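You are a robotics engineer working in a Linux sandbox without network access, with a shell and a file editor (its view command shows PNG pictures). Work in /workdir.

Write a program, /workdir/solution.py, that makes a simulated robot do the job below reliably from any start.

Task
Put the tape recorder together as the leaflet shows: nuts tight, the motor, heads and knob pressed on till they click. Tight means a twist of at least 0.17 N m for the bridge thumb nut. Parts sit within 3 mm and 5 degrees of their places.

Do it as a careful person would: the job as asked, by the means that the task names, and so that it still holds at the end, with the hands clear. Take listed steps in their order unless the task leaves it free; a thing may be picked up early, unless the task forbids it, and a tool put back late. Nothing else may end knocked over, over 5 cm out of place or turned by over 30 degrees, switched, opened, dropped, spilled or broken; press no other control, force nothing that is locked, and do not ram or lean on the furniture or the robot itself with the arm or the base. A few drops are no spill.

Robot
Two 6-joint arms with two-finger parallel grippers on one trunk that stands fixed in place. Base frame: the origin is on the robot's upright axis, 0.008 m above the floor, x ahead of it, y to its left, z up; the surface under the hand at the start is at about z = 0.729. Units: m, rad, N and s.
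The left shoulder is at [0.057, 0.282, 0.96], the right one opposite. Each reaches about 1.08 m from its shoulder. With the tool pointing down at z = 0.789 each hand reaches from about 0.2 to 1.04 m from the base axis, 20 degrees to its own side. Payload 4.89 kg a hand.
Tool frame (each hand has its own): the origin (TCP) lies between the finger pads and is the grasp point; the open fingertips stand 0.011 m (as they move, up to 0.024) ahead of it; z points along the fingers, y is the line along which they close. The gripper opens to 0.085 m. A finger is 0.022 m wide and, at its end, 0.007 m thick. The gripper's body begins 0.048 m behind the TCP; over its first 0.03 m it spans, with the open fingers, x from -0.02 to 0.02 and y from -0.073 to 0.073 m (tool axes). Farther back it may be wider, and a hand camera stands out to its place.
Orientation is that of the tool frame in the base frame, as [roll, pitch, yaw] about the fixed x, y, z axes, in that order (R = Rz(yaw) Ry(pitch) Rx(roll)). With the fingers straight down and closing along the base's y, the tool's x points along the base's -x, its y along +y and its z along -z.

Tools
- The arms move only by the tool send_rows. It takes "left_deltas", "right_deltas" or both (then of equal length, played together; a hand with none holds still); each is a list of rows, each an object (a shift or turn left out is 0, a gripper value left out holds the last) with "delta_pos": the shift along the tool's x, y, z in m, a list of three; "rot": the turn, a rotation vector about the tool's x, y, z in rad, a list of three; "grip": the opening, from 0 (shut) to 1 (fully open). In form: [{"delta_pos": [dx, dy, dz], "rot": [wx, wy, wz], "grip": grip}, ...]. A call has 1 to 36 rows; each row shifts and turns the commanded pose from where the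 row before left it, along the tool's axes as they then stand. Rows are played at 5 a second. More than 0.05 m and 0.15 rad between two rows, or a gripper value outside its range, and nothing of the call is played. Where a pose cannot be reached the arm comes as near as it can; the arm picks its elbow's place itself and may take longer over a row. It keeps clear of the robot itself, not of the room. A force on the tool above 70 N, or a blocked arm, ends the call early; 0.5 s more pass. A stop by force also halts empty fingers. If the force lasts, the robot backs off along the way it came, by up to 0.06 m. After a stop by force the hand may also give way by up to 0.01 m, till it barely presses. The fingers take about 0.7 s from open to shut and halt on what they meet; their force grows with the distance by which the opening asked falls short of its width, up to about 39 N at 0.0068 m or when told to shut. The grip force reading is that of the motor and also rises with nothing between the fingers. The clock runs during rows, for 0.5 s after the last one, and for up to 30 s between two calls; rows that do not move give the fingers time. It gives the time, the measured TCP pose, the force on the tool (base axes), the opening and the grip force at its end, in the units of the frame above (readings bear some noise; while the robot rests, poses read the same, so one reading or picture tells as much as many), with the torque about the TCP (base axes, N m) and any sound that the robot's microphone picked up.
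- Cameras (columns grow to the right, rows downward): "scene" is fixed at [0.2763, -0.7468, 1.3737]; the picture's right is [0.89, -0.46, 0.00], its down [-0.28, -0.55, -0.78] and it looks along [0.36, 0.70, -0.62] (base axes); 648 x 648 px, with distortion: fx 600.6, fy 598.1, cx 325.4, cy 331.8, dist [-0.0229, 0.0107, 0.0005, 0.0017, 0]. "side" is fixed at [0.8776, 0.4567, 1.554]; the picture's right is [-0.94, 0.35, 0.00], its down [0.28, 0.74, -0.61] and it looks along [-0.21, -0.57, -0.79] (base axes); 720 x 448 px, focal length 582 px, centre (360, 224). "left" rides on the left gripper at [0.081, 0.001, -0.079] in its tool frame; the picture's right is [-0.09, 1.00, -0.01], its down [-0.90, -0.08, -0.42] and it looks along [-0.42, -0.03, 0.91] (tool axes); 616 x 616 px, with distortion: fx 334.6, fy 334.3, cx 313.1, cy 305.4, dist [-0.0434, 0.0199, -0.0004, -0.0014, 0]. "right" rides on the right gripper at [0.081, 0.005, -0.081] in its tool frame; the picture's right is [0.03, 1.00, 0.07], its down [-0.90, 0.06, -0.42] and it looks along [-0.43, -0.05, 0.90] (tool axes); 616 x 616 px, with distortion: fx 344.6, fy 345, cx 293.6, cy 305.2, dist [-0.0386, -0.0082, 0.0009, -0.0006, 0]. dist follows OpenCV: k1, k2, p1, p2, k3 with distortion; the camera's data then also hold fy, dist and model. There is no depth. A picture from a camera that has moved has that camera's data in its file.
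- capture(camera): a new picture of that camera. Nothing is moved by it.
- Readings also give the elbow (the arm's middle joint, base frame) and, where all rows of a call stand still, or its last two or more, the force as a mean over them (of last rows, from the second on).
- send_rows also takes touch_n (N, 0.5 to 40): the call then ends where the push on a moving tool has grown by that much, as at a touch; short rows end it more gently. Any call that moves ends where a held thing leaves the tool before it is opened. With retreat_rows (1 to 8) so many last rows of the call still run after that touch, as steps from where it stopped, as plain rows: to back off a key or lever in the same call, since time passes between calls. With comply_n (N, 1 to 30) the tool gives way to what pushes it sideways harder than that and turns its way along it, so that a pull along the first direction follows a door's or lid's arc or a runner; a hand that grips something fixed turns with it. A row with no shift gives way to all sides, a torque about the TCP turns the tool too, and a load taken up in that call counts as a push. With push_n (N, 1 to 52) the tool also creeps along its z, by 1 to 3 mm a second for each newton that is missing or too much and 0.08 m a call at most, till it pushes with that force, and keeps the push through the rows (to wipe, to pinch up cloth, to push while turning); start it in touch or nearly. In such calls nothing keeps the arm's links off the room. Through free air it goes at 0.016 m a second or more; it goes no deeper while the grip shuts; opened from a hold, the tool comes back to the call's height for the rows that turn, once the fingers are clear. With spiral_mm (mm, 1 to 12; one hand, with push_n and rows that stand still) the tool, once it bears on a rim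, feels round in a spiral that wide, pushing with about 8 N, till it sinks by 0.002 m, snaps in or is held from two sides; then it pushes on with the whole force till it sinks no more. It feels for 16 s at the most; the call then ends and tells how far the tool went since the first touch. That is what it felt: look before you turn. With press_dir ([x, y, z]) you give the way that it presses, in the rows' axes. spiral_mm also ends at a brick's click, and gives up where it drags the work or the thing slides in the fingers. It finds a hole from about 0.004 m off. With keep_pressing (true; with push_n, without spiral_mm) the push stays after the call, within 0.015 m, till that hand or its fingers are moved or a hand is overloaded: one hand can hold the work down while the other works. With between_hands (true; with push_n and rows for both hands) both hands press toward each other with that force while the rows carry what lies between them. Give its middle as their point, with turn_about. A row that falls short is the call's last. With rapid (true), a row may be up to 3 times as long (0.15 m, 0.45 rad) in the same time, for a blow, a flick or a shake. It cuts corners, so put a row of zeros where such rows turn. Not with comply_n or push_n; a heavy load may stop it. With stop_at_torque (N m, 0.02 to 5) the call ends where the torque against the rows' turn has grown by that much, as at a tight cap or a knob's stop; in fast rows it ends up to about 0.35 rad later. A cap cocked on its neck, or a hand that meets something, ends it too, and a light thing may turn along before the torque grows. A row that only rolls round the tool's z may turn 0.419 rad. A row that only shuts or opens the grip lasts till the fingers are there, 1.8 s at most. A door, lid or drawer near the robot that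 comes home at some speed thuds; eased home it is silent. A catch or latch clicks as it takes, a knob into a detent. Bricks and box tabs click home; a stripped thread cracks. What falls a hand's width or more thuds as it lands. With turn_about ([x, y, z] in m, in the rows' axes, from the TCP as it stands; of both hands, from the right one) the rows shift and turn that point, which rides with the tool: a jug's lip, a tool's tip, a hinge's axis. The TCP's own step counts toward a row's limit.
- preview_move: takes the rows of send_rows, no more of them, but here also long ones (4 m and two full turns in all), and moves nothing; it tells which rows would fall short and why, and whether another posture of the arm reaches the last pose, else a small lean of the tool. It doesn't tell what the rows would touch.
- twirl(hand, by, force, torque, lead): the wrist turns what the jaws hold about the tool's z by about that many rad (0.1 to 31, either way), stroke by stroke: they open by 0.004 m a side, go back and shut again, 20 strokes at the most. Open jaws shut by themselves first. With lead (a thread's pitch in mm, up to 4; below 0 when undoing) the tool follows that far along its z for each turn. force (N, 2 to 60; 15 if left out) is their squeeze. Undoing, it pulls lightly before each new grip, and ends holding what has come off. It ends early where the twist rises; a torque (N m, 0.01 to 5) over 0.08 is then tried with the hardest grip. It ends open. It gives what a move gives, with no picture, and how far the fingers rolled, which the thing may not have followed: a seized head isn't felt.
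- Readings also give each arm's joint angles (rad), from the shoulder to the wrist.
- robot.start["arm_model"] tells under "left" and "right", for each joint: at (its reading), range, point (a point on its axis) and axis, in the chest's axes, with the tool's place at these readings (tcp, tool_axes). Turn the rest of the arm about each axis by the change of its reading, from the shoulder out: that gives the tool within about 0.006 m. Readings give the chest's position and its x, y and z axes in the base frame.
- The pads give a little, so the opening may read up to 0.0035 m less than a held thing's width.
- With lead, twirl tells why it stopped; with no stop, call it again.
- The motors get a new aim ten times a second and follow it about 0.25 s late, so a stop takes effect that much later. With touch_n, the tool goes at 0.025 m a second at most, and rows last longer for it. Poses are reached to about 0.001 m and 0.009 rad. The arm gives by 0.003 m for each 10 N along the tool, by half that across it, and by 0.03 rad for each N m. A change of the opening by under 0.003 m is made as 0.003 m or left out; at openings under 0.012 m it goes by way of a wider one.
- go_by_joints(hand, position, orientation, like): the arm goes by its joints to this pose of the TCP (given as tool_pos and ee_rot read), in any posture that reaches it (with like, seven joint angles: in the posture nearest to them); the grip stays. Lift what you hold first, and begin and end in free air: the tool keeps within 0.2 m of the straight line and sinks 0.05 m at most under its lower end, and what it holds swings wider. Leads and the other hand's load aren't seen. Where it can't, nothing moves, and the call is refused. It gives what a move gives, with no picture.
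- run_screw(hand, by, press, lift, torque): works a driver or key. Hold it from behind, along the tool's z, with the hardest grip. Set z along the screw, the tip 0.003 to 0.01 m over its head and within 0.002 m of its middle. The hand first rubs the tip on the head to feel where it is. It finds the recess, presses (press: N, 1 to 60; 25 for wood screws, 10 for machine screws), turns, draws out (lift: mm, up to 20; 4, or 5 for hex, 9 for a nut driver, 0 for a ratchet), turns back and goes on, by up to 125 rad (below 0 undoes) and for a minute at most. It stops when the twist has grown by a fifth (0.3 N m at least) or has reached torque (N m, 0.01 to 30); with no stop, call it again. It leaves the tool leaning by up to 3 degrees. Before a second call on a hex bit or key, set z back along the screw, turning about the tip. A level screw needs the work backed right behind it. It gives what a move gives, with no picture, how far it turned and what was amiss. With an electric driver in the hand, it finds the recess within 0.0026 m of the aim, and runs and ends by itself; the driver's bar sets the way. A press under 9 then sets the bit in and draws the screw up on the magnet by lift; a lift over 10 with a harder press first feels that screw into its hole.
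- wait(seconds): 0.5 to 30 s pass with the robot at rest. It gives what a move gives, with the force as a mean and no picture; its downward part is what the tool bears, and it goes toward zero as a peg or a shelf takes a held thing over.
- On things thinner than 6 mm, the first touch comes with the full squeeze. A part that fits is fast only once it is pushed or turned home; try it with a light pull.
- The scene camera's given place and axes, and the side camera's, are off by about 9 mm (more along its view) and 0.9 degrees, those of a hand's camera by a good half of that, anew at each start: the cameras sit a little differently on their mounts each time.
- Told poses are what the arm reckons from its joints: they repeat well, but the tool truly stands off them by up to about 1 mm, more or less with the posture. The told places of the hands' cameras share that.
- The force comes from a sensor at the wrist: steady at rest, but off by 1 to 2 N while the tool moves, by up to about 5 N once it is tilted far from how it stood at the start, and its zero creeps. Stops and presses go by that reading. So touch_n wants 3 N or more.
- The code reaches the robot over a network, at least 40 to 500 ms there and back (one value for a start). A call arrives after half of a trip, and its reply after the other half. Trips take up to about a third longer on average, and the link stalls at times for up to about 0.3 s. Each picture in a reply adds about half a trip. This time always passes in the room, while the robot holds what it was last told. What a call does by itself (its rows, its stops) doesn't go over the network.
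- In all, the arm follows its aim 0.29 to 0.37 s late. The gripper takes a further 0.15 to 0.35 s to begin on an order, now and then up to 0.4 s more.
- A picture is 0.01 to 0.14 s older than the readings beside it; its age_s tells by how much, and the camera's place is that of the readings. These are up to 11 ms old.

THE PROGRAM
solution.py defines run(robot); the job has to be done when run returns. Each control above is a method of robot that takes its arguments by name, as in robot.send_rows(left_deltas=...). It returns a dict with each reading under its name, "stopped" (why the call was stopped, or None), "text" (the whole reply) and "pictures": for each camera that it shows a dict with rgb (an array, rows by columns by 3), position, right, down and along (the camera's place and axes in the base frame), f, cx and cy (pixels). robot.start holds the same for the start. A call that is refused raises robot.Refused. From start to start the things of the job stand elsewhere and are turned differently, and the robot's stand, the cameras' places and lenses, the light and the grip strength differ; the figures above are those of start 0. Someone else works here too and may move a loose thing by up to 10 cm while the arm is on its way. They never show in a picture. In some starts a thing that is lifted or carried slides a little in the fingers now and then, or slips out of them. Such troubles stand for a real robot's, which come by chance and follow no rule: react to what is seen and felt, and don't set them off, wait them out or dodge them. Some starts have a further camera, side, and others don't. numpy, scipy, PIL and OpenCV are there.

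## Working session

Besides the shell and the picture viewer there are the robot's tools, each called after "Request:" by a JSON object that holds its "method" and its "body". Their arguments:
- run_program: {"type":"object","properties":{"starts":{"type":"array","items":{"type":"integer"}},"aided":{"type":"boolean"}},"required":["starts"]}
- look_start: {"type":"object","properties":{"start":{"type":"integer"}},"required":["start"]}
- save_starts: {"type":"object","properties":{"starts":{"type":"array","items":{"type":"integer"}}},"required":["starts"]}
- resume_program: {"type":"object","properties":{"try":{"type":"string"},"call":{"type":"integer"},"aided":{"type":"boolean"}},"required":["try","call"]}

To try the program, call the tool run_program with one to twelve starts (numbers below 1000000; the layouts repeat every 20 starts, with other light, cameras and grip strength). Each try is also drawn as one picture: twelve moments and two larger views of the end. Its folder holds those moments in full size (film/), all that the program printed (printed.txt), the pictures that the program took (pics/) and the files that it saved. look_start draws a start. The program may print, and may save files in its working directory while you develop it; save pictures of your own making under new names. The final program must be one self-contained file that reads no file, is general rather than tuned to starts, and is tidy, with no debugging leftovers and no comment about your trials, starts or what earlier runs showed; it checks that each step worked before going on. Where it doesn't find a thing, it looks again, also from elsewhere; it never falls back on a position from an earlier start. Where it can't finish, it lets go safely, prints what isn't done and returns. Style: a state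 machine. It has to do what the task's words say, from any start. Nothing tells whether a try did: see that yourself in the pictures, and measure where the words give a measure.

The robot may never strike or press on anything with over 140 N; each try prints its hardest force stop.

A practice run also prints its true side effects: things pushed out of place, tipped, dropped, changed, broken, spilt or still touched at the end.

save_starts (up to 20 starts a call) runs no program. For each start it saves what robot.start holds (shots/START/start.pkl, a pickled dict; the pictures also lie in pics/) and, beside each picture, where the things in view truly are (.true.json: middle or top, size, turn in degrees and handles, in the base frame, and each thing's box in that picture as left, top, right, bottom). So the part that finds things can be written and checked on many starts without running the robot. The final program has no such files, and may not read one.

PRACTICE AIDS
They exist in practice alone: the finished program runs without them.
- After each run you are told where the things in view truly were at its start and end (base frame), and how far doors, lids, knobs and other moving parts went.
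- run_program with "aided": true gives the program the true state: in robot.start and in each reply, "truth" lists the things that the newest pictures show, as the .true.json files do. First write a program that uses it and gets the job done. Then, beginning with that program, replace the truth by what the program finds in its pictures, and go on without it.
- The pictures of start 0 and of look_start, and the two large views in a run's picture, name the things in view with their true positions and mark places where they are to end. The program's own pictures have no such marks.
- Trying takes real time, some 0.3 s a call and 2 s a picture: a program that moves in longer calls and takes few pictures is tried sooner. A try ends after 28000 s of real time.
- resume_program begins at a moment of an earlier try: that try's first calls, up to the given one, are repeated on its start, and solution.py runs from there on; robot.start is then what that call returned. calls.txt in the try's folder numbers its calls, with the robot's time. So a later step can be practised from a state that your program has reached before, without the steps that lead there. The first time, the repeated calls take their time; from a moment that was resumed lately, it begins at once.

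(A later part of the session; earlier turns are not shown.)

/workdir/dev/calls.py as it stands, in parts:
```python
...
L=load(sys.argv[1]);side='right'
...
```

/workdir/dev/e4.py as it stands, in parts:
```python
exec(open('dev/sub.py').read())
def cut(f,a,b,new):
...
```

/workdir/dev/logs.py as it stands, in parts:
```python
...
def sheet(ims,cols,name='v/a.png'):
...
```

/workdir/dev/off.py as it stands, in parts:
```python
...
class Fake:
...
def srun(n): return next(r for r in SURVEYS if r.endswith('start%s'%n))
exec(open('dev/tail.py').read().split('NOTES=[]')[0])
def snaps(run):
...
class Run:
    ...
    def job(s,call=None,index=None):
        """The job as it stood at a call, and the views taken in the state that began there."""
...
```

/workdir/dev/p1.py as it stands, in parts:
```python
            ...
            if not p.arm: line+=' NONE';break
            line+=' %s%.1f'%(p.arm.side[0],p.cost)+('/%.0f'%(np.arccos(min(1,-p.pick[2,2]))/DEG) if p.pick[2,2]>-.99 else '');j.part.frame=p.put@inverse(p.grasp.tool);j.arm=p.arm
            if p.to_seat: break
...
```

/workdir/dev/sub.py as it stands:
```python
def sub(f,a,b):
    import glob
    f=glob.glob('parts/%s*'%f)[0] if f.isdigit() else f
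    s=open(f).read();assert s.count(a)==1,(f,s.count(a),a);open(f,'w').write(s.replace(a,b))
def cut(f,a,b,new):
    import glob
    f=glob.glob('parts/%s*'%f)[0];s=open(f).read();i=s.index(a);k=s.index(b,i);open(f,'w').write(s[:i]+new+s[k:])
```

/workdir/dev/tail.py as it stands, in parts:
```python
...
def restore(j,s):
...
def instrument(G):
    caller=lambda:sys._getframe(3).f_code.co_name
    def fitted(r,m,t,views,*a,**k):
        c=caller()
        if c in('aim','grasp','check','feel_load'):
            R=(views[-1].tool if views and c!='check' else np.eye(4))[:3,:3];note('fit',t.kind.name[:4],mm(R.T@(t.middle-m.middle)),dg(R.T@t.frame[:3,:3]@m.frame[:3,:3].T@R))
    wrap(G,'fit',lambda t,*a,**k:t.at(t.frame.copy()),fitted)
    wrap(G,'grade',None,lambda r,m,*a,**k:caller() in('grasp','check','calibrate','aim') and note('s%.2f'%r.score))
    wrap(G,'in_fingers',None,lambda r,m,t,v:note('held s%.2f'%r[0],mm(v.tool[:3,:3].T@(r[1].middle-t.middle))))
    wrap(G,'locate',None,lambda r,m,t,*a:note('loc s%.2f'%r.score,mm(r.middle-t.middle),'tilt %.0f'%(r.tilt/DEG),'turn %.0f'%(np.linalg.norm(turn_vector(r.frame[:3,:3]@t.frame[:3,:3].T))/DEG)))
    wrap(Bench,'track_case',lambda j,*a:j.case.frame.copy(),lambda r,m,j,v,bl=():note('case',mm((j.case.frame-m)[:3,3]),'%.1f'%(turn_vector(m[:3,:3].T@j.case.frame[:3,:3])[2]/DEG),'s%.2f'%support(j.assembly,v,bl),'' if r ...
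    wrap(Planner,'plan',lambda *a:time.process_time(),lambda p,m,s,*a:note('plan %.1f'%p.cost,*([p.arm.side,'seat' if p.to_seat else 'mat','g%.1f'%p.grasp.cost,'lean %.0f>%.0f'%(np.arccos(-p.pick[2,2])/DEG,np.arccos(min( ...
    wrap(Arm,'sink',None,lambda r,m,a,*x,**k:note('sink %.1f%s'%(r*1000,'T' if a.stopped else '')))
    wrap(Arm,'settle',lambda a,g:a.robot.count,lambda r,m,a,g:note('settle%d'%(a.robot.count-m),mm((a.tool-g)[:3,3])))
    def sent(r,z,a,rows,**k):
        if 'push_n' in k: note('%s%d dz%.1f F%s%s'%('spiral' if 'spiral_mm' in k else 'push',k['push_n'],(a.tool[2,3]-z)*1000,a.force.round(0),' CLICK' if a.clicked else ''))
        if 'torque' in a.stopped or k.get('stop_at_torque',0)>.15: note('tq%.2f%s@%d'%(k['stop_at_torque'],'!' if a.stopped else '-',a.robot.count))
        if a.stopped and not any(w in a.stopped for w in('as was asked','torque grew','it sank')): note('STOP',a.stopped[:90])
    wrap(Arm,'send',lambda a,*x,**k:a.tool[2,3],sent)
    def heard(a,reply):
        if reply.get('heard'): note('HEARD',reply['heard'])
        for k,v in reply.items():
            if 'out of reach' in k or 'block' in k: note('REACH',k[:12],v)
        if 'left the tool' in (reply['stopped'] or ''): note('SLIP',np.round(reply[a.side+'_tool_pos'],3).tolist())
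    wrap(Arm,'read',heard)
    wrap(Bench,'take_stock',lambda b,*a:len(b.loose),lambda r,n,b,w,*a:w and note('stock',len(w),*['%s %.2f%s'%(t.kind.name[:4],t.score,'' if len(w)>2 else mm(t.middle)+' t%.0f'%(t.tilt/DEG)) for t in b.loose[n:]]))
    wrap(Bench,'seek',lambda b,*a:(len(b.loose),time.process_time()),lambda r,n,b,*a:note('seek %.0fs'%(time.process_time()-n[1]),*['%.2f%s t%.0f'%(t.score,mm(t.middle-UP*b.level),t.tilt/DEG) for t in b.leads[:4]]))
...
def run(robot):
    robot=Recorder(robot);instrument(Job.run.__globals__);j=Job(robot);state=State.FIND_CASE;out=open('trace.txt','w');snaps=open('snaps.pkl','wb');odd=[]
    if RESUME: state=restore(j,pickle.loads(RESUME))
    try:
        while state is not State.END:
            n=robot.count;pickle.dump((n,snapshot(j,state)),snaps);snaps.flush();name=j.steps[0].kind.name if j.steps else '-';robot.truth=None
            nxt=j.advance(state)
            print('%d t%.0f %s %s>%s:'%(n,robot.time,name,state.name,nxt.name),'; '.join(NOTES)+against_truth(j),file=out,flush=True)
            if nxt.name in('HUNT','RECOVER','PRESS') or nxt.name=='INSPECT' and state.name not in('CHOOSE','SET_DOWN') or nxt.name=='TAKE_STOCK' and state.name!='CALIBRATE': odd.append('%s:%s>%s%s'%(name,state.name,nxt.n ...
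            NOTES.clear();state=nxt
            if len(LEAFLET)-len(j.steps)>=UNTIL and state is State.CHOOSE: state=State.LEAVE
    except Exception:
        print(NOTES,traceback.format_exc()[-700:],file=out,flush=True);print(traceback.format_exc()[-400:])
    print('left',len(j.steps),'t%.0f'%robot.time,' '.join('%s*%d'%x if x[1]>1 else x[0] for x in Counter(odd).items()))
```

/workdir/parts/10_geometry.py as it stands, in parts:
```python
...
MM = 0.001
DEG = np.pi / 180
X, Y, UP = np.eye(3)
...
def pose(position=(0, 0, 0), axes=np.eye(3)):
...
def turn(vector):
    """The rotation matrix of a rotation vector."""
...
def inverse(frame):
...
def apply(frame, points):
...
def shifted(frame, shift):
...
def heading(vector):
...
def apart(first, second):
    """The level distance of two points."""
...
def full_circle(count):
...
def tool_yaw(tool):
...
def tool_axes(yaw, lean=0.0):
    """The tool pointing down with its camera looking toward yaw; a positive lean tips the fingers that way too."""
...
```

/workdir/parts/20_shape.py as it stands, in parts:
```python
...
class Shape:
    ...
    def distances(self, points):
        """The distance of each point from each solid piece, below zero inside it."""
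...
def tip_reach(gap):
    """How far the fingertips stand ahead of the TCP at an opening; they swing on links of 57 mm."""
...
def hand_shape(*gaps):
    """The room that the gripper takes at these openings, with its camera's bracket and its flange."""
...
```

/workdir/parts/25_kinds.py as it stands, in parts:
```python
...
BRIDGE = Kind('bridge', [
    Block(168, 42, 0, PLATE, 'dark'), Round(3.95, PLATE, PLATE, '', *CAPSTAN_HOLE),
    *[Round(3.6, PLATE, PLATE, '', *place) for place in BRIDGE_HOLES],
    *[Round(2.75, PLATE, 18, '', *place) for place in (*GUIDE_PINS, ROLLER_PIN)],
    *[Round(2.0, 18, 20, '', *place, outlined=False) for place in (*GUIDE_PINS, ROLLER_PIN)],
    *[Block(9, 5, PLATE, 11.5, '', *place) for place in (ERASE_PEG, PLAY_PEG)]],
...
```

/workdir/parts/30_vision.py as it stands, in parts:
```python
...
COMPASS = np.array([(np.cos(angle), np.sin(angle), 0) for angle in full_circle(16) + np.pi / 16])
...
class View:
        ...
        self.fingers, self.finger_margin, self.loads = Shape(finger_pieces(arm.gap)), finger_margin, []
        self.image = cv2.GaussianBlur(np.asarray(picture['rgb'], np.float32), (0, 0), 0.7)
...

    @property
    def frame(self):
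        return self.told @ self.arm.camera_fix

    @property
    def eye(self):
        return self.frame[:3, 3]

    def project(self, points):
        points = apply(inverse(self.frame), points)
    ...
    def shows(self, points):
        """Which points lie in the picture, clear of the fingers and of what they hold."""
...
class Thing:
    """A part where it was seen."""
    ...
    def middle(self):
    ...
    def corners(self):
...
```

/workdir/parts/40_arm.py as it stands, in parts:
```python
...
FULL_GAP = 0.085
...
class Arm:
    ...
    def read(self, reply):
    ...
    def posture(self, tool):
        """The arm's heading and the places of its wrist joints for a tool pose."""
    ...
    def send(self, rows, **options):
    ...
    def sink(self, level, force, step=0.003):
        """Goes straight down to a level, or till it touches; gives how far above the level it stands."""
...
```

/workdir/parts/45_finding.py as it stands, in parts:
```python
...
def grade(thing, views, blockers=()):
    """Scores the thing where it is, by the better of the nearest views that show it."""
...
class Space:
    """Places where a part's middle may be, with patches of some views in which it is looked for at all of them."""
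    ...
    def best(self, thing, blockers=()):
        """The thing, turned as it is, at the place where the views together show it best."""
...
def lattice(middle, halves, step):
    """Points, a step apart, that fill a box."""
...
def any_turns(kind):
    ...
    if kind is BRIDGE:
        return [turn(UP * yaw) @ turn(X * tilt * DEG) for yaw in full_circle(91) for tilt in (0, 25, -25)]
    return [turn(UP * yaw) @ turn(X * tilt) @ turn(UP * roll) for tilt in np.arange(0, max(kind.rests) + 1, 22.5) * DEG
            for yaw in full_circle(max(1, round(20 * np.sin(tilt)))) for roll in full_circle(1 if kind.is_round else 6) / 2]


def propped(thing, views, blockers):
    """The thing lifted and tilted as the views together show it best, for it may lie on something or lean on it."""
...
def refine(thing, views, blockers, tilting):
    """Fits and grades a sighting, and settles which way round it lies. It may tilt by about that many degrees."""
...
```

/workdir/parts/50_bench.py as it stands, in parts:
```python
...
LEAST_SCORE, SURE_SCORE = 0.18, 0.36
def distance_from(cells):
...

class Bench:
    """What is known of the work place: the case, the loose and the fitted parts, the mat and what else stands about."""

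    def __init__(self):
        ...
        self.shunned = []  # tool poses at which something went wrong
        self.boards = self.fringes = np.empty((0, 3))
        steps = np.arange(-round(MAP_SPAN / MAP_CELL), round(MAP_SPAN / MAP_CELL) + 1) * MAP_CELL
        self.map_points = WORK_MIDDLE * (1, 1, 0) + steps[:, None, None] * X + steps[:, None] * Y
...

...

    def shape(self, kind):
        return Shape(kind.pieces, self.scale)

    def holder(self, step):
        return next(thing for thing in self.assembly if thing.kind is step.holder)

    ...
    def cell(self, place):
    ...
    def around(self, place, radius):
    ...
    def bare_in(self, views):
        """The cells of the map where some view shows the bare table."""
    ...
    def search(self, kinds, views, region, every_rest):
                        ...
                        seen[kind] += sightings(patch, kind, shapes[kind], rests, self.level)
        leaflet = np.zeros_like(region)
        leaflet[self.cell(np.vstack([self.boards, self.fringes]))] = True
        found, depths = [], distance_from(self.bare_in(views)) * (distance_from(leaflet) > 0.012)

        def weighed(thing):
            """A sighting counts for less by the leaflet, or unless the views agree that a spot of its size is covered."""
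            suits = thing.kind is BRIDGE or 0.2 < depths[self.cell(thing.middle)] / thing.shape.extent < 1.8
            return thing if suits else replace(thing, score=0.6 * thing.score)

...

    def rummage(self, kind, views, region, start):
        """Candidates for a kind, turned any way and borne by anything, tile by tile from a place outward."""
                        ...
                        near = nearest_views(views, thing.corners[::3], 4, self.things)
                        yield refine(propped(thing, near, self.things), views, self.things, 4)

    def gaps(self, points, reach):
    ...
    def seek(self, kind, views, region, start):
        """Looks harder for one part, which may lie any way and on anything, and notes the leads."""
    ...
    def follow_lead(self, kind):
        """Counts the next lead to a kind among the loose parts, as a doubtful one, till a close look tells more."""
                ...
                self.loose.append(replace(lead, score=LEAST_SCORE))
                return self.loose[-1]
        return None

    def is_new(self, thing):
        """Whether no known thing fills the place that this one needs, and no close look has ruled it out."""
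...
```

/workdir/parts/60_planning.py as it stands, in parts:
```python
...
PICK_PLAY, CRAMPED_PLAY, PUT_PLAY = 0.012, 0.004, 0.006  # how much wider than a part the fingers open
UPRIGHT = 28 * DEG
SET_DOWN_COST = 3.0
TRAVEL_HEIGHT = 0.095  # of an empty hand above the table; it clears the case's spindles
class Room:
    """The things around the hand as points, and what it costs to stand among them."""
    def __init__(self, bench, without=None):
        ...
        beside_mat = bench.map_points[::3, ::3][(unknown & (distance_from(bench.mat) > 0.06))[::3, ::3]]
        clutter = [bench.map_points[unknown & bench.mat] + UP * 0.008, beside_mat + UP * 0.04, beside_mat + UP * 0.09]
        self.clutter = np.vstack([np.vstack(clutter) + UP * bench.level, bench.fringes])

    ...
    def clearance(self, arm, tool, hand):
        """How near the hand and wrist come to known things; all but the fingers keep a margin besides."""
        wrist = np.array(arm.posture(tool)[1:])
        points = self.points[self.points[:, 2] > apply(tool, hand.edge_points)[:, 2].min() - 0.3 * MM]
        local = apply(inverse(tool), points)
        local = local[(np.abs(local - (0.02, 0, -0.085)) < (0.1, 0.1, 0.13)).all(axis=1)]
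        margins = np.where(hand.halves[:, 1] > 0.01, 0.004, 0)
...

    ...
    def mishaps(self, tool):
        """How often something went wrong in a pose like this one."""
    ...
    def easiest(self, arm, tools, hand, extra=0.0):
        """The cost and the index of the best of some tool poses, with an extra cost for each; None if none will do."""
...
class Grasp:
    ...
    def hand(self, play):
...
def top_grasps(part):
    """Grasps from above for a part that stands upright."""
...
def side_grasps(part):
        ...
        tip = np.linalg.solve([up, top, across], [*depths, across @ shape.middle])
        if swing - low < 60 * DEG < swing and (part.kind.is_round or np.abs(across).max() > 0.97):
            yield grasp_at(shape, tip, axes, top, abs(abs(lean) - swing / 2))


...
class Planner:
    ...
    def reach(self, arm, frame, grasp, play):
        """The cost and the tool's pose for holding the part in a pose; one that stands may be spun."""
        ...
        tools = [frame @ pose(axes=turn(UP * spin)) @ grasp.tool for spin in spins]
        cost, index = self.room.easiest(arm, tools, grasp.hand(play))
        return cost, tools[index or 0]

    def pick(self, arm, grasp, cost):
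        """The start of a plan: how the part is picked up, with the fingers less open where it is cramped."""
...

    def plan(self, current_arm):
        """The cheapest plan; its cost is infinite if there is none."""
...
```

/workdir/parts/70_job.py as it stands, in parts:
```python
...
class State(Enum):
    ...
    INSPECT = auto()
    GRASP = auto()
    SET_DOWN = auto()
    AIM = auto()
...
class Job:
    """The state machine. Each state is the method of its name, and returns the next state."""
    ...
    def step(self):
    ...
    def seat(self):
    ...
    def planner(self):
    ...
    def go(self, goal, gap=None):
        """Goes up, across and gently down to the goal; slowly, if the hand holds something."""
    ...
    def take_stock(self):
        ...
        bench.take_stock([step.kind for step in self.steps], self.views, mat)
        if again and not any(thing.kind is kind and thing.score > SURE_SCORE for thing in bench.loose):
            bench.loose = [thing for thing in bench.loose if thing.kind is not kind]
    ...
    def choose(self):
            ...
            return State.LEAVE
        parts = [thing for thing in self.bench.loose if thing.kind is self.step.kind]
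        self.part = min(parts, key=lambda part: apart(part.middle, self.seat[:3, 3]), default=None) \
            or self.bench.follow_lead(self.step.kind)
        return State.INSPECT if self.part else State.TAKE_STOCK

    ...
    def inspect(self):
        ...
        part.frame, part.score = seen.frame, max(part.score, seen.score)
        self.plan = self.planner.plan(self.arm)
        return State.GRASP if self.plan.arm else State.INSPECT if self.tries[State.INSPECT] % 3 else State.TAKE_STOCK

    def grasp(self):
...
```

View /workdir/v/a.png

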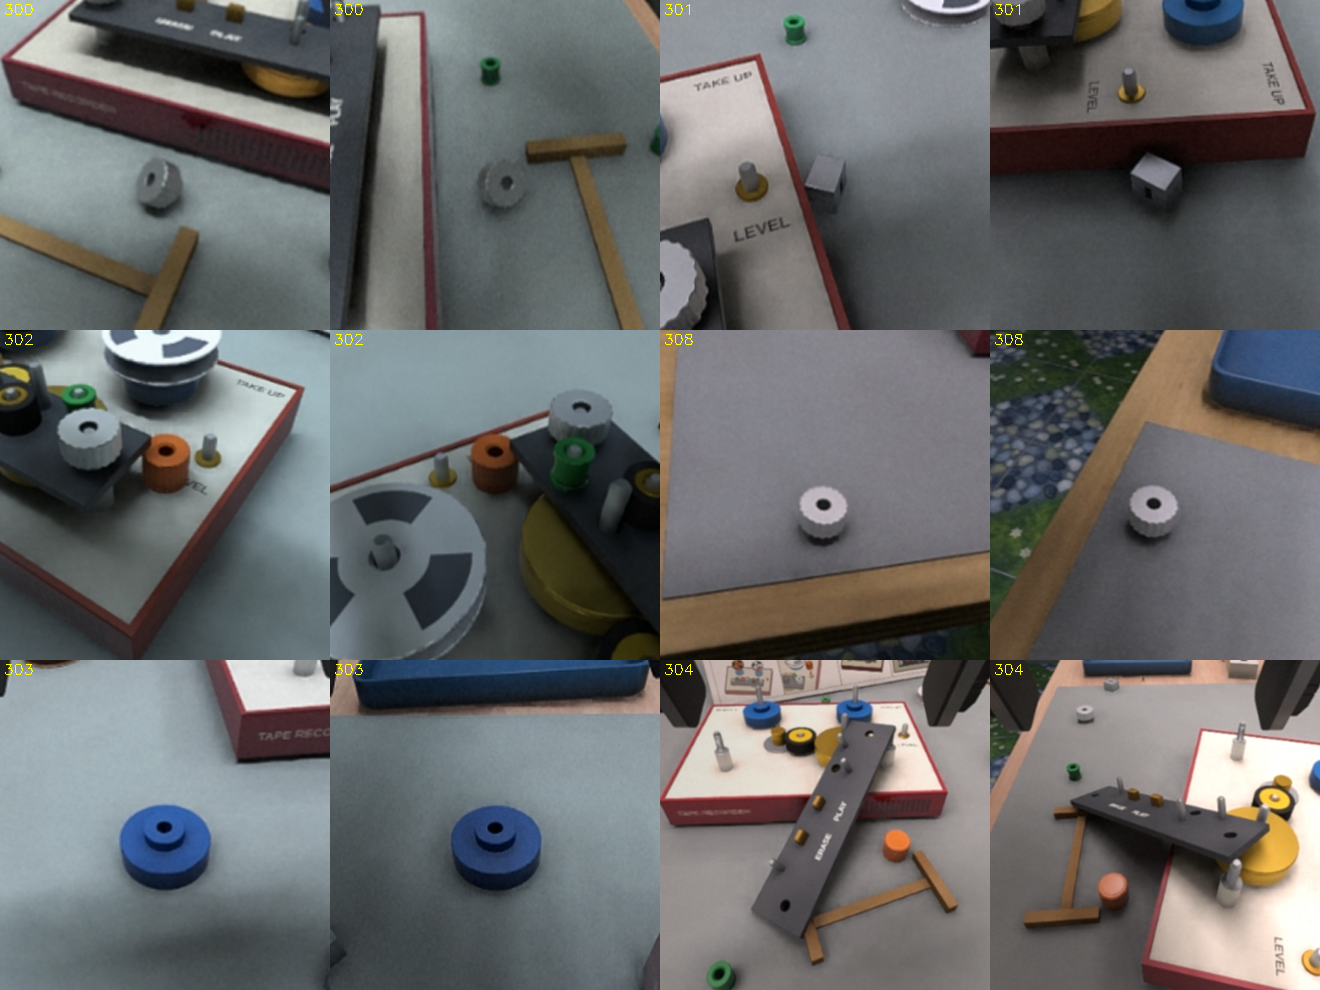

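```bash
cd /workdir && grep -n "thumb nut" runs/023_start308/trace.txt | grep -v "CHOOSE>\|RECOVER>" | sed -n '9,18p' | cut -c1-260; echo; grep "platter" runs/023_start303/trace.txt | grep -v "CHOOSE>\|RECOVER>" | sed -n '3,11p' | cut -c1-250; echo; awk '/bridge/' runs/023_start304/trace.txt | sed -n '4,20p' | grep -v "CHOOSE>" | cut -c1-420
```

```text
58:416 t722 thumb nut CHECK>TIGHTEN: case (-0.2 0.2 0.2) 0.0 s0.59 ; fit thum (0.2 -0.1 -0.2) <-0.6 -1.0 0.0>; s0.37 TRUE (-0.7 -0.4 -0.1) t0 y0
59:424 t875 thumb nut TIGHTEN>CHECK: tq0.10!@456; tq0.22!@460; tq0.30!@464; tq0.30!@468 TRUE (-0.7 0.6 -5.1) t0 y0
60:469 t887 thumb nut CHECK>CHOOSE: case (-0.4 0.4 0.0) 0.4 s0.60 ; fit thum (0.4 -0.0 0.0) <-0.6 -1.4 0.0>; s0.36
62:477 t899 thumb nut INSPECT>GRASP: loc s0.40 (-0.1 0.2 0.1) tilt 0 turn 0; plan 4.8 left seat g2.0 lean 30>30 16s TRUE (0.6 0.0 -0.2) t0 y0
63:485 t926 thumb nut GRASP>RECOVER: fit thum (0.1 0.1 -0.1) <-0.0 -0.2 -0.0>; s0.21 TRUE (0.5 -0.1 -0.3) t0 y0
65:492 t939 thumb nut INSPECT>GRASP: loc s0.41 (0.2 -0.3 -0.2) tilt 1 turn 80; plan 6.7 left seat g2.0 lean 31>30 16s TRUE (0.3 0.1 -0.1) t0 y0
66:500 t965 thumb nut GRASP>RECOVER: fit thum (0.2 -0.2 -0.1) <0.0 -0.2 0.0>; s0.18 TRUE (0.5 -0.0 -0.1) t0 y0
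68:507 t978 thumb nut INSPECT>GRASP: loc s0.42 (0.0 -0.2 -0.1) tilt 1 turn 0; plan 8.6 left seat g2.0 lean 31>30 16s TRUE (0.5 0.2 0.0) t0 y0
69:515 t1004 thumb nut GRASP>RECOVER: fit thum (-0.0 -0.0 -0.0) <0.1 -0.2 0.0>; s0.17 TRUE (0.5 0.2 -0.0) t0 y0
71:522 t1017 thumb nut INSPECT>GRASP: loc s0.44 (-0.1 0.1 0.3) tilt 1 turn 80; plan 10.6 left seat g2.0 lean 31>30 16s TRUE (0.6 0.1 -0.3) t0 y0

255 t487 platter AIM>HUNT: SLIP [0.733, 0.185, 0.85] TRUE (0.2 10.7 -54.0) t0 y0
259 t508 platter HUNT>CHOOSE: case (0.5 -0.0 0.0) -0.1 s0.72 ; seek 2s 0.49(733.4 194.9 42.0) t0
271 t524 platter INSPECT>GRASP: loc s0.69 (0.2 0.2 -0.1) tilt 0 turn 1; plan 0.0 left seat g0.0 lean 0>0 0s TRUE (-0.3 0.5 -0.1) t0 y0
279 t541 platter GRASP>AIM: fit plat (0.3 0.1 -0.1) <0.0 -0.2 0.0>; s0.64 TRUE (0.0 0.5 8.8) t0 y0
287 t555 platter AIM>INSERT: case (-0.3 0.6 0.4) -0.1 s0.68 ; case (0.2 -0.1 -0.0) 0.1 s0.69 ; held s0.47 (-0.7 -0.2 -0.3) TRUE (-0.9 0.3 -0.1) t0 y0
296 t572 platter INSERT>AIM: settle2 (-0.1 -0.0 0.1); sink 19.0T; sink 18.7T; sink 18.6T; spiral10 dz-0.4 F[ 1. -1.  0.]; sink 18.2T TRUE (-0.9 1.3 -26.1) t3 y0
304 t584 platter AIM>INSERT: case (-0.1 0.3 -0.1) -0.0 s0.68 ; case (-0.1 -0.2 -0.1) -0.0 s0.69 ; held s0.39 (-0.0 0.1 0.0) TRUE (-0.4 0.5 -0.3) t4 y0
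313 t600 platter INSERT>RECOVER: settle1 (-0.1 -0.2 -0.1); sink 18.3T; sink 18.3T; sink 18.3T; spiral10 dz-0.1 F[ 1.  1. -0.]; sink 18.2T TRUE (-0.4 0.5 -26.3) t3 y0
321 t613 platter SET_DOWN>INSPECT: sink 12.5T TRUE (-0.7 0.4 -1.4) t0 y0

385 t764 bridge AIM>HUNT: SLIP [0.639, 0.083, 0.86] TRUE (-5.7 8.9 -55.5) t25 y-1
389 t784 bridge HUNT>CHOOSE: case (-0.5 -0.2 0.3) -0.2 s0.63 ; seek 111s 0.14(633.8 80.7 23.1) t6 0.11(529.0 166.3 68.1) t25 0.09(582.2 93.8 11.3) t5 0.09(592.1 127.7 23.3) t10
401 t907 bridge TAKE_STOCK>CHOOSE: case (0.4 0.3 -0.3) 0.1 s0.68 ; stock 11 full 0.69 thum 0.66 eras 0.56 empt 0.56 knob 0.55 thum 0.53 pinc 0.52 play 0.50 tape 0.47 tape 0.46; seek 568s 0.20(637.9 93.2 43.1) t16 0.20(942.3 -108.0 39.7) t58 0.14(1021.0 -163.2 16.2) t15 0.14(976.5 -94.6 12.8) t25
459 t954 bridge INSPECT>CHOOSE: loc s0.14 (-6.9 0.6 9.8) tilt 17 turn 3 TRUE (-4.9 -1.2 4.3) t25 y-7
469 t968 bridge INSPECT>CHOOSE: loc s0.17 (1.1 14.6 2.7) tilt 59 turn 5 TRUE (-309.3 200.0 7.6) t25 y51
477 t1061 bridge TAKE_STOCK>CHOOSE: case (0.1 0.0 0.0) 0.0 s0.69 ; stock 11 thum 0.65 pinc 0.59 thum 0.58 full 0.57 eras 0.57 knob 0.54 empt 0.54 play 0.48 tape 0.46 tape 0.46; seek 612s 0.17(894.7 486.1 92.4) t63 0.17(946.4 -96.2 47.3) t28 0.09(964.3 -86.1 24.5) t5 0.09(951.8 86.3 -5.4) t20
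535 t1109 bridge INSPECT>CHOOSE: loc s0.09 (-11.3 8.9 -5.4) tilt 50 turn 14 TRUE (-261.7 -394.1 -45.0) t25 y-137
545 t1123 bridge INSPECT>CHOOSE: loc s0.11 (-3.6 2.7 4.3) tilt 51 turn 23 TRUE (-313.4 188.2 0.1) t25 y44
553 t1216 bridge TAKE_STOCK>CHOOSE: case (-0.0 -0.0 -0.0) 0.0 s0.68 ; stock 11 thum 0.65 empt 0.65 thum 0.61 knob 0.59 full 0.58 pinc 0.55 eras 0.54 tape 0.46 tape 0.46 play 0.32; seek 625s 0.17(977.1 501.2 8.7) t9 0.17(908.2 508.7 80.7) t9 0.14(951.7 -111.5 8.8) t6 0.07(932.0 120.3 24.4) t14
```

```bash
cd /workdir && python dev/calls.py 023_start308 486-492 | cut -c1-200; cat > dev/d2.py <<'E'
exec(open('dev/off.py').read())
R=Run('023_start308');j,V=R.job(485);b=j.bench;print(j.part.middle*1000,b.level,b.scale);print(R.L[491][2]['text'][:600])
P=j.planner;a=j.arms[0]
print(P.seat_costs.values(),[round(P.pick(a,g,0).cost,1) for g in top_grasps(j.part)],[round(P.reach(a,P.seat,g,PUT_PLAY)[0],1) for g in top_grasps(j.part)])
im=np.dstack([b.bare*120,b.mat*80+b.bare*120,b.bare*120]).astype(np.uint8);im[b.cell(b.boards)]=(0,0,255);im[b.cell(b.fringes)]=(0,160,255)
for t in b.things: im[b.cell(t.corners)]=(255,255,0)
ims=[cv2.resize(V[0].raw[::-1,::-1,::-1],(440,440)),cv2.resize(im[::-1,::-1],(440,440))]
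R=Run('023_start304')
for i,r in enumerate(R.L):
    if i>389 and r[0]=='send_rows':
        for s in('left','right'):
            if np.linalg.norm(r[2][s+'_ft_force'])>3.5 or r[2]['stopped'] and s+'_deltas' in r[1] or r[2].get('heard') and s+'_deltas' in r[1]: print(i,s,r[2][s+'_tool_pos'],r[2][s+'_ft_force'],r[2]['stopped'],r[2].get('heard'))
cv2.imwrite('v/b.png',np.hstack(ims))
E
python dev/d2.py; ls runs/023_start304/film
```

```text
487 l7 d[-7.6 -8.1  1.2] r[-23.  -10.1 -49.9] g[32.1] -> [732.6  63.  864.7] [  4.7 -28.3 -80.1] F [-0.8  1.1  0.3] Tz0.07 gap 32.5 0N  
488 l14 d[  0.7  -0.3 -66.6] r[-0.1 -0.2 -0.1] g[] touch=7 -> [734.1  63.1 797.7] [  4.7 -28.3 -80.1] F [-0.8  0.8  0.4] Tz0.11 gap 32.5 0N  
489 wait secon=0.5 -> [734.1  63.1 797.9] [  4.7 -28.3 -80.2] F [-0.5  0.7  0.5] Tz0.08 gap 32.5 0N  
490 capture
491 l5 d[ -0.7  -0.2 -20.1] r[-0.1 -0.4 -0.2] g[] touch=6 -> [734.3  63.4 796.1] [  4.7 -28.5 -80.2] F [-0.8  1.6  0.3] Tz0.06 gap 32.5 0N stopped in row 3 (left hand):  
492 l3 d[ 0.  0. 20.] r[-0. -0. -0.] g[] -> [734.2  63.2 815.9] [  4.9 -28.5 -79.8] F [-0.9  1.  -0.6] Tz0.07 gap 32.5 0N  
[734.4  56.  752.2] 0.7452135837118815 0.9589942554936299
time: 926.1
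left_tool_pos: [0.7343, 0.0634, 0.7961]
left_ee_rot: [-3.136, 0.529, 1.744]
left_ft_force: [-0.8, 1.6, 0.3]
left_wrist_torque: [-0.11, -0.04, 0.06]
left_finger_gap: 0.0325
left_finger_force: 0.5
left_joint angles: [0.152, 0.791, 0.0, 1.546, 2.515, 1.07, -1.201]
left_elbow: [0.357, 0.367, 1.259]
right_tool_pos: [0.3998, -0.4496, 1.0346]
right_ee_rot: [-3.141, 0.0, -3.142]
right_ft_force: [0.0, -0.5, -0.3]
right_wrist_torque: [0.07, 0.0, -0.01]
right_finger_gap: 0.0852
right_finger_force: 0.1
right_joint angles: [-0.49, -0.415, 0.0, 2.171, 1.756, 1.571, -0.49]
right_elbow: [-0.0879, 
dict_values([np.float64(0.0017417948540018992), np.float64(0.06724055718126182)]) [inf, inf, inf, inf, inf, np.float64(2.8), np.float64(2.8)] [np.float64(0.0), np.float64(0.0), np.float64(0.0), np.float64(0.0), np.float64(0.0), np.float64(0.0), np.float64(0.0)]
00_0s.png
01_39s.png
02_82s.png
03_169s.png
04_237s.png
05_332s.png
06_464s.png
07_641s.png
08_860s.png
09_1060s.png
10_1248s.png
11_1451s.png
```

View /workdir/v/b.png

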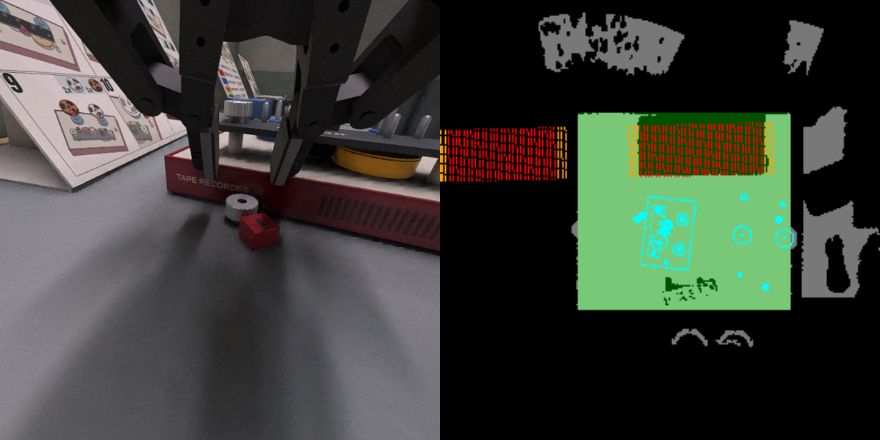

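```bash
cd /workdir && cat > dev/d3.py <<'E'
exec(open('dev/off.py').read())
R=Run('023_start304');ims=[]
for f in sorted(glob.glob('runs/023_start304/film/*'))[7:]:
    im=cv2.imread(f);w=im.shape[1];h=im.shape[0];im=cv2.resize(im[:,(w-h)//2:(w+h)//2],(300,300),interpolation=cv2.INTER_AREA);cv2.putText(im,f[-9:],(3,14),0,.5,(0,255,255),1);ims.append(im)
for call in(389,459,535,611,R.S[-1][0]):
    i=min(k for k,(n,s) in enumerate(R.S) if n>=call);j=Job(Fake(R.L[0][2]));restore(j,R.S[i][1]);b=j.bench
    im=np.dstack([b.bare*120,b.mat*80+b.bare*120,b.bare*120]).astype(np.uint8);im[b.cell(b.boards)]=(0,0,255);im[b.cell(b.fringes)]=(0,160,255)
    for t in b.things: im[b.cell(t.corners)]=(255,255,0)
    ims.append(cv2.resize(im[::-1,::-1],(300,300)))
    if call==389: room=Room(b);room.points=b.boards;j0=j
sheet(ims,5)
for i,r in enumerate(R.L):
    if r[0]=='send_rows':
        for a in j0.arms:
            if a.side+'_deltas' in r[1]:
                a.held_gap=None;a.read(r[2]);c=room.clearance(a,a.tool,hand_shape(FULL_GAP))
                if c<.012: print(i,'t%.0f'%r[2]['time'],a.side,a.tool[:3,3],'yaw %.0f lean %.0f'%(tool_yaw(a.tool)/DEG,np.arccos(-a.tool[2,2])/DEG),'c %.0f'%(c*1000))
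print([l[:34] for l in R.T[-16:]])
E
python dev/d3.py
```

```text
475 t967 left [ 0.9 -0.   0.9] yaw -75 lean 35 c 7
478 t971 left [ 0.9 -0.   0.9] yaw -75 lean 35 c 7
551 t1121 left [ 0.9 -0.   0.9] yaw -75 lean 35 c 6
554 t1126 left [ 0.9 -0.   0.9] yaw -75 lean 35 c 6
619 t1264 left [1.  0.5 0.9] yaw 135 lean 20 c -7
622 t1268 left [1.  0.5 0.9] yaw 135 lean 20 c -7
701 t1428 right [ 1.  -0.4  0.9] yaw 60 lean 35 c -20
704 t1432 right [ 1.  -0.4  0.9] yaw 60 lean 35 c -20
['611 t1216 bridge CHOOSE>INSPECT: ', '611 t1265 bridge INSPECT>CHOOSE: l', '621 t1265 bridge CHOOSE>INSPECT: ', '621 t1280 bridge INSPECT>CHOOSE: l', '629 t1280 bridge CHOOSE>INSPECT: ', '629 t1294 bridge INSPECT>CHOOSE: l', '637 t1294 bridge CHOOSE>TAKE_STOCK', '637 t1388 bridge TAKE_STOCK>CHOOSE', '695 t1388 bridge CHOOSE>INSPECT: ', '695 t1429 bridge INSPECT>CHOOSE: l', '703 t1429 bridge CHOOSE>INSPECT: ', '703 t1443 bridge INSPECT>CHOOSE: l', '711 t1443 bridge CHOOSE>TAKE_STOCK', '711 t1443 bridge TAKE_STOCK>LEAVE:', '711 t1451 bridge LEAVE>END: ', '']
```

View /workdir/v/a.png

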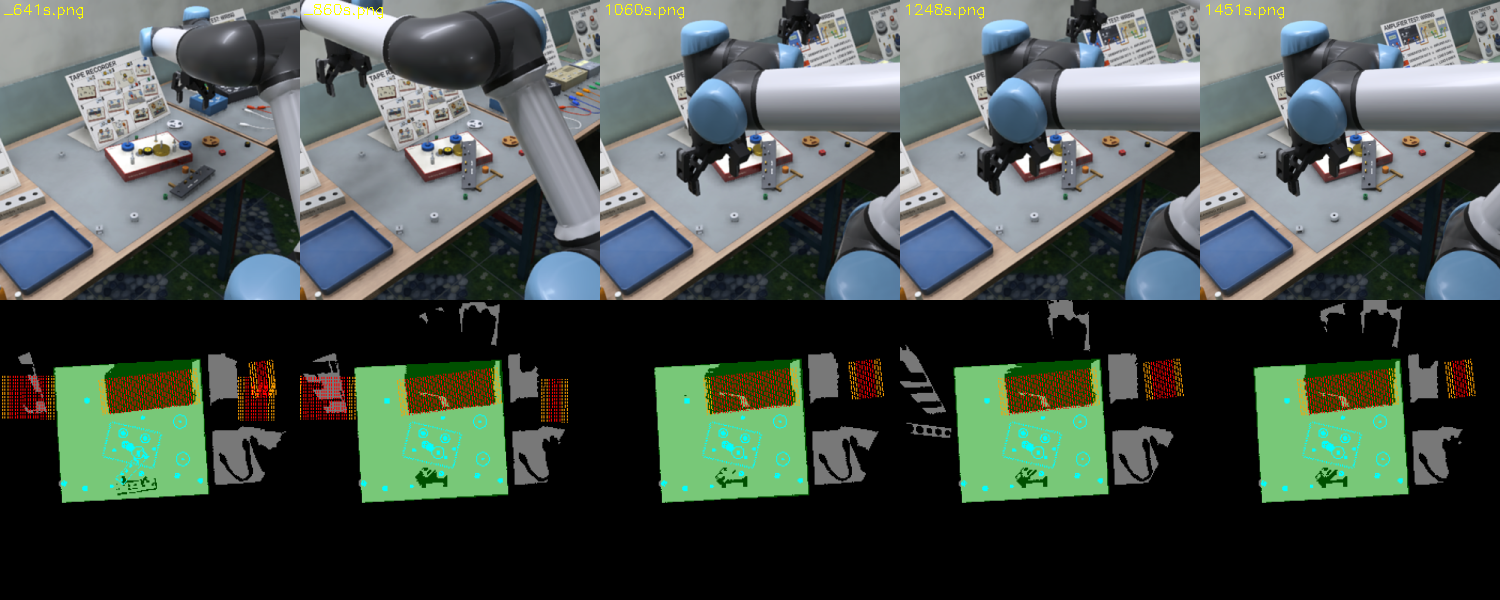

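```bash
cd /workdir && cp -r parts /tmp/parts_023 && cat > /tmp/e.py <<'E'
exec(open('dev/sub.py').read())
# leads off the open mat count for less; boards beside the mat are remembered
sub('50',"""    def shape(self, kind):""","""    @property
    def open_mat(self):
        \"\"\"The cells where parts are to be expected: on the mat, and not under the leaflet with its pictures of them.\"\"\"
        leaflet = np.zeros_like(self.mat)
        leaflet[self.cell(np.vstack([self.boards, self.fringes]))] = True
        return (distance_from(self.mat) < 0.025) & (distance_from(leaflet) > 0.012)

    def shape(self, kind):""")
sub('50',"""        leaflet = np.zeros_like(region)
        leaflet[self.cell(np.vstack([self.boards, self.fringes]))] = True
        found, depths = [], distance_from(self.bare_in(views)) * (distance_from(leaflet) > 0.012)
""","""        found, depths = [], distance_from(self.bare_in(views)) * self.open_mat
""")
sub('50','''"""A sighting counts for less by the leaflet, or unless the views agree that a spot of its size is covered."""''','''"""A sighting counts for less unless the views agree that it covers a spot of its size on the open mat."""''')
sub('50',"""                        yield refine(propped(thing, near, self.things), views, self.things, 4)
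""","""                        thing = refine(propped(thing, near, self.things), views, self.things, 4)
                        yield thing if self.open_mat[self.cell(thing.middle)] else doubted(thing)
""")
sub('50',"return thing if suits else replace(thing, score=0.6 * thing.score)","return thing if suits else doubted(thing)")
sub('50',"""class Bench:""","""def doubted(thing):
    return replace(thing, score=0.6 * thing.score)


class Bench:""")
sub('50',"""        self.boards = self.fringes = np.empty((0, 3))
        for board, fringe""","""        self.boards, self.fringes = (points[~self.mat[self.cell(points)]] for points in (self.boards, self.fringes))
        for board, fringe""")
sub('60',"""        clutter = [bench.map_points[unknown & bench.mat] + UP * 0.008, beside_mat + UP * 0.04, beside_mat + UP * 0.09]
""","""        clutter = [beside_mat + UP * height for height in (0.04, 0.09, 0.15)]
        clutter.append(bench.map_points[unknown & bench.mat] + UP * 0.008)
""")
# the bridge may also lean lengthwise
sub('45',"""        return [turn(UP * yaw) @ turn(X * tilt * DEG) for yaw in full_circle(91) for tilt in (0, 25, -25)]
""","""        tilts = (0 * X, 25 * X, -25 * X, 20 * Y, -20 * Y)
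        return [turn(UP * yaw) @ turn(tilt * DEG) for yaw in full_circle(91) for tilt in tilts]
""")
# a lost part comes before its twin
sub('70',"""        parts = [thing for thing in self.bench.loose if thing.kind is self.step.kind]
        self.part = min(parts, key=lambda part: apart(part.middle, self.seat[:3, 3]), default=None) \\
            or self.bench.follow_lead(self.step.kind)
""","""        kind = self.step.kind
        if len(self.bench.loose_of(kind)) < sum(step.kind is kind for step in self.steps):
            self.bench.follow_lead(kind)
        self.part = min(self.bench.loose_of(kind), key=lambda part: apart(part.middle, self.seat[:3, 3]), default=None)
""")
sub('50',"""                return self.loose[-1]
        return None
""","""                break
""")
sub('50',"""    def holder(self, step):""","""    def loose_of(self, kind):
        return [thing for thing in self.loose if thing.kind is kind]

    def holder(self, step):""")
sub('70',"not any(thing.kind is kind and thing.score > SURE_SCORE for thing in bench.loose):","all(thing.score < SURE_SCORE for thing in bench.loose_of(kind)):")
# the way down and the table count for the hand's room
sub('60','''        """How near the hand and wrist come to known things; all but the fingers keep a margin besides."""
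        wrist = np.array(arm.posture(tool)[1:])
        points = self.points[self.points[:, 2] > apply(tool, hand.edge_points)[:, 2].min() - 0.3 * MM]
        local = apply(inverse(tool), points)
''','''        """How near the hand, on its way down, comes to known things; all but the fingers keep a margin besides."""
        wrist, lowest = np.array(arm.posture(tool)[1:]), apply(tool, hand.edge_points)[:, 2].min() - 0.3 * MM
        if lowest < self.level - 0.005:
            return -1.0
        points = self.points[self.points[:, 2] > lowest]
        near = points[np.linalg.norm(points - tool[:3, 3], axis=1) < 0.06]
        passed = np.vstack([points, *[near - UP * drop for drop in np.arange(0.008, 0.05, 0.008)]])
        local = apply(inverse(tool), passed[passed[:, 2] > lowest] if tool[2, 2] > -0.99 else points)
''')
sub('60',"UPRIGHT = 28 * DEG\n","UPRIGHT = 60 * DEG  # the tilt up to which a part is taken from its top\n")
sub('60',"if swing - low < 60 * DEG < swing and","if swing - low < 60 * DEG and")
sub('60',"""        cost, index = self.room.easiest(arm, tools, grasp.hand(play))
""","""        cost, index = self.room.easiest(arm, tools, grasp.hand(play), [15 * tool[2, 1] ** 2 for tool in tools])
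""")
sub('60',"""    def plan(self, current_arm):""","""    def drag(self, arm):
        \"\"\"The pose of the shut fingers on the part's top, if any, and the way in which there is most room for the part.\"\"\"
        part, heights = self.part, self.part.corners[:, 2]
        points = self.room.points[self.room.points[:, 2] > heights.min() + 0.003]
        way = max(COMPASS, key=lambda way: sum(
            part.shape.distances(apply(inverse(part.frame), points - way * length)).min() for length in (0.005, 0.012, 0.025)))
        top = np.append(part.middle[:2], heights.max() + tip_reach(0))
        stands = list(itertools.product(full_circle(24), (0, 0.004, 0.008, 0.012)))
        tools = [pose(top + way * shift, tool_axes(yaw)) for yaw, shift in stands]
        index = self.room.easiest(arm, tools, hand_shape(0), [100 * shift for _, shift in stands])[1]
        return None if index is None else tools[index], way

    def plan(self, current_arm):""")
sub('70',"""        self.plan = self.planner.plan(self.arm)
        return State.GRASP if self.plan.arm else State.INSPECT if self.tries[State.INSPECT] % 3 else State.TAKE_STOCK
""","""        planner = self.planner
        self.plan = planner.plan(self.arm)
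        return State.GRASP if self.plan.arm and planner.room.mishaps(self.plan.pick) < 2 else State.DRAG

    def drag(self):
        \"\"\"Draws a part that the fingers can't get round into the open.\"\"\"
        arm = self.arm
        tool, way = self.planner.drag(arm)
        if tool is None or self.tries[State.DRAG] % 3 == 0:
            return State.TAKE_STOCK
        self.bench.shunned.append(tool)
        self.go(shifted(tool, UP * 0.006), 0.0)
        arm.sink(tool[2, 3] - 0.012, 3, step=0.002)
        arm.send([{'delta_pos': (0.0025 * way @ arm.tool[:3, :3]).tolist()}] * 10, push_n=5)
        self.part.frame = shifted(self.part.frame, way * 0.015)
        return State.INSPECT
""")
sub('70',"    GRASP = auto()\n","    DRAG = auto()\n    GRASP = auto()\n")
sub('dev/tail.py',"nxt.name in('HUNT','RECOVER','PRESS') or nxt.name=='INSPECT' and state.name not in('CHOOSE','SET_DOWN')","nxt.name in('HUNT','RECOVER','PRESS','DRAG') or nxt.name=='INSPECT' and state.name not in('CHOOSE','SET_DOWN','RECOVER','DRAG')")
sub('dev/tail.py',"np.arccos(-p.pick[2,2])","np.arccos(min(1,-p.pick[2,2]))")
E
python /tmp/e.py; cat > dev/d4.py <<'E'
exec(open('dev/off.py').read())
for r,c in(('023_start300',503),('023_start301',855),('023_start302',1049),('023_start308',485),('022_start217',413),('022_start217',315)):
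    R=Run(r);j,_=R.job(c);t=time.time();P=j.planner;p=P.plan(j.arm);d=P.drag(j.arm)
    print(r,'plan %.1f'%p.cost,p.arm and (p.to_seat,round(p.grasp.width,3),round(np.arccos(-p.pick[2,2]-1e-9)/DEG)),'drag',d[0] is not None and (d[0][:3,3]-j.part.middle)*1000,d[1],'%.0fs'%(time.time()-t))
R=Run('023_start304');j,V=R.job(389);b=j.bench;lost=j.part;b.loose.remove(lost);lost.frame[2,3]=b.level;t=time.time()
b.seek(BRIDGE,V,b.around(lost.middle,.14)&(distance_from(b.mat)<.1),lost.middle)
print([(round(l.score,2),l.middle*1000,round(l.tilt/DEG),round(heading(l.frame[:3,0])/DEG)) for l in b.leads[:3]],time.time()-t)
E
python dev/d4.py
```

```text
023_start300 plan 2.5 (True, np.float64(0.019), 30) drag [ 0.   0.  35.7] [-1.   0.2  0. ] 1s
023_start301 plan inf None drag [ 0.8 -3.9 32.5] [ 0.2 -1.   0. ] 3s
023_start302 plan inf None drag [ -2.3 -11.8  32.4] [-0.2 -1.   0. ] 4s
023_start308 plan inf None drag [ 0.   0.  31.3] [-0.6 -0.8  0. ] 24s
022_start217 plan 5.0 (False, np.float64(0.01), 0) drag [ 0.   0.  32.8] [0.6 0.8 0. ] 2s
022_start217 plan 6.1 (False, np.float64(0.01), 20) drag [ 0.   0.  36.3] [-1.  -0.2  0. ] 2s
[(0.14, array([626. , 121.8, 779.2]), 33, 137), (0.14, array([633.7,  80.6, 769.7]), 6, 135), (0.09, array([582.2,  93.8, 758. ]), 5, -107)] 161.3133327960968
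```

```bash
cd /workdir && cat > dev/d5.py <<'E'
exec(open('dev/off.py').read())
R=Run('023_start304');j,V=R.job(389);b=j.bench;lost=j.part;b.loose.remove(lost);sh=lost.shape
c=np.array([.633,.092,.794]);print([(v.eye-c).round(2) for v in V],[v.shows(c[None]) for v in V])
sp=Space(lattice(c,(.008,.008,.008),2.5*MM),V,sh,1.2*MM,2)
for yaw in(-43,137):
  for pitch in(-20,-16,-12) if yaw<0 else (20,16,12):
    print(yaw,pitch,[round(float(max(sp.best(Thing(BRIDGE,sh,pose(axes=turn(UP*(yaw+d)*DEG)@turn(Y*pitch*DEG)@turn(X*r*DEG)))).score for d in(-2,0,2))),2) for r in(-30,-20,-10,0,10,20,30)])
for tilt in(-20*Y,25*X,-25*X):
    t=max((sp.best(Thing(BRIDGE,sh,pose(axes=turn(UP*y)@turn(tilt*DEG)))) for y in full_circle(91)),key=lambda t:t.score);print(tilt,t.score,heading(t.frame[:3,0])/DEG,grade(t,V,b.things).score,end=' ')
    t=propped(t,V,b.things);print(t.score,t.tilt/DEG,end=' ');t=refine(t,V,b.things,4);print(t.score,t.tilt/DEG,t.middle*1000)
E
python dev/d5.py
```

```text
[array([-0.2,  0. ,  0.2]), array([0.1, 0.2, 0.2]), array([ 0. , -0.2,  0.2])] [array([ True]), array([ True]), array([ True])]
-43 -20 [0.34, 0.4, 0.38, 0.35, 0.31, 0.26, 0.24]
-43 -16 [0.29, 0.27, 0.27, 0.27, 0.27, 0.26, 0.26]
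-43 -12 [0.25, 0.23, 0.25, 0.26, 0.25, 0.23, 0.24]
137 20 [0.18, 0.2, 0.22, 0.22, 0.23, 0.23, 0.25]
137 16 [0.19, 0.18, 0.22, 0.21, 0.2, 0.2, 0.21]
137 12 [0.19, 0.19, 0.19, 0.19, 0.19, 0.2, 0.19]
[ -0. -20.  -0.] 0.3353448 -43.51648351648352 0.19982471068700156 0.459873 25.847031947645572 0.3737894694010417 24.712276484508813 [633.4  92.  794.9]
[25.  0.  0.] 0.19379282 -31.648351648351642 0.09412930409113567 0.22098897 18.61804964861568 0.08974268039067586 10.369303858542363 [638.1  96.2 779.8]
[-25.  -0.  -0.] 0.21231677 -43.51648351648352 0.08198182781537373 0.27904123 32.43386174848886 0.13717218240102133 36.05425752258715 [630.2  84.9 784.6]
```

```bash
cd /workdir && cat > dev/d6.py <<'E'
exec(open('dev/off.py').read())
R=Run('023_start304');j,V=R.job(389);b=j.bench;lost=j.part;b.loose.remove(lost);lost.frame[2,3]=b.level
_t=thin_out
def thin_out(T,n):
    o=_t(T,n);print(n,[(round(float(l.score),2),tuple((l.middle*1000).astype(int).tolist()),round(l.tilt/DEG),round(heading(l.frame[:3,0])/DEG)) for l in o[:8]]);return o
for t in itertools.islice(b.rummage(BRIDGE,V,b.around(lost.middle,.14)&(distance_from(b.mat)<.1),lost.middle),4): print('->',t.score,t.middle*1000,t.tilt/DEG,b.is_new(t))
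E
python dev/d6.py
```

```text
8 [(0.24, (633, 100, 786), 20, -36), (0.23, (616, 110, 781), 20, -40), (0.21, (628, 90, 786), 20, -47), (0.21, (616, 55, 751), 25, 123), (0.21, (628, 88, 778), 25, -47), (0.21, (638, 90, 783), 25, 127), (0.2, (573, 103, 766), 0, -75), (0.2, (626, 90, 781), 25, -40)]
2 [(0.1, (628, 88, 778), 25, -47), (0.1, (616, 110, 781), 20, -40)]
-> 0.1353169878323873 [633.7  80.6 769.7] 6.301504153761939 True
-> 0.14320826530456543 [626.  121.8 779.2] 33.011460200465656 True
8 [(0.24, (643, 83, 789), 20, 119), (0.22, (618, 118, 786), 20, 142), (0.21, (628, 90, 806), 20, -40), (0.21, (603, 98, 789), 25, -79), (0.21, (626, 75, 796), 20, 127), (0.2, (626, 88, 799), 25, -40), (0.19, (601, 80, 809), 25, -32), (0.19, (608, 110, 789), 20, 131)]
2 [(0.09, (601, 80, 809), 25, -32), (0.08, (628, 90, 806), 20, -40)]
-> 0.08668769399325053 [607.3  88.2 807.7] 20.80593587909748 True
8 [(0.19, (561, 98, 761), 25, -79), (0.18, (563, 100, 761), 25, -79), (0.18, (561, 118, 751), 0, -67), (0.17, (563, 145, 751), 25, -44), (0.17, (556, 108, 758), 0, -75), (0.17, (511, 123, 771), 20, -170), (0.17, (563, 143, 766), 20, 119), (0.16, (531, 115, 778), 20, 4)]
2 [(0.08, (561, 98, 761), 25, -79), (0.07, (531, 115, 778), 20, 4)]
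8 [(0.21, (533, 103, 826), 25, 87), (0.2, (521, 93, 816), 25, -91), (0.19, (528, 113, 826), 20, -59), (0.19, (508, 130, 804), 20, -150), (0.19, (536, 85, 816), 25, 75), (0.19, (543, 118, 826), 0, 111), (0.19, (538, 133, 811), 20, 115), (0.19, (536, 103, 819), 20, 95)]
2 [(0.1, (521, 93, 816), 25, -91), (0.09, (533, 103, 826), 25, 87)]
-> 0.11240226030349731 [519.6  90.  820.1] 26.318608068140502 True
```

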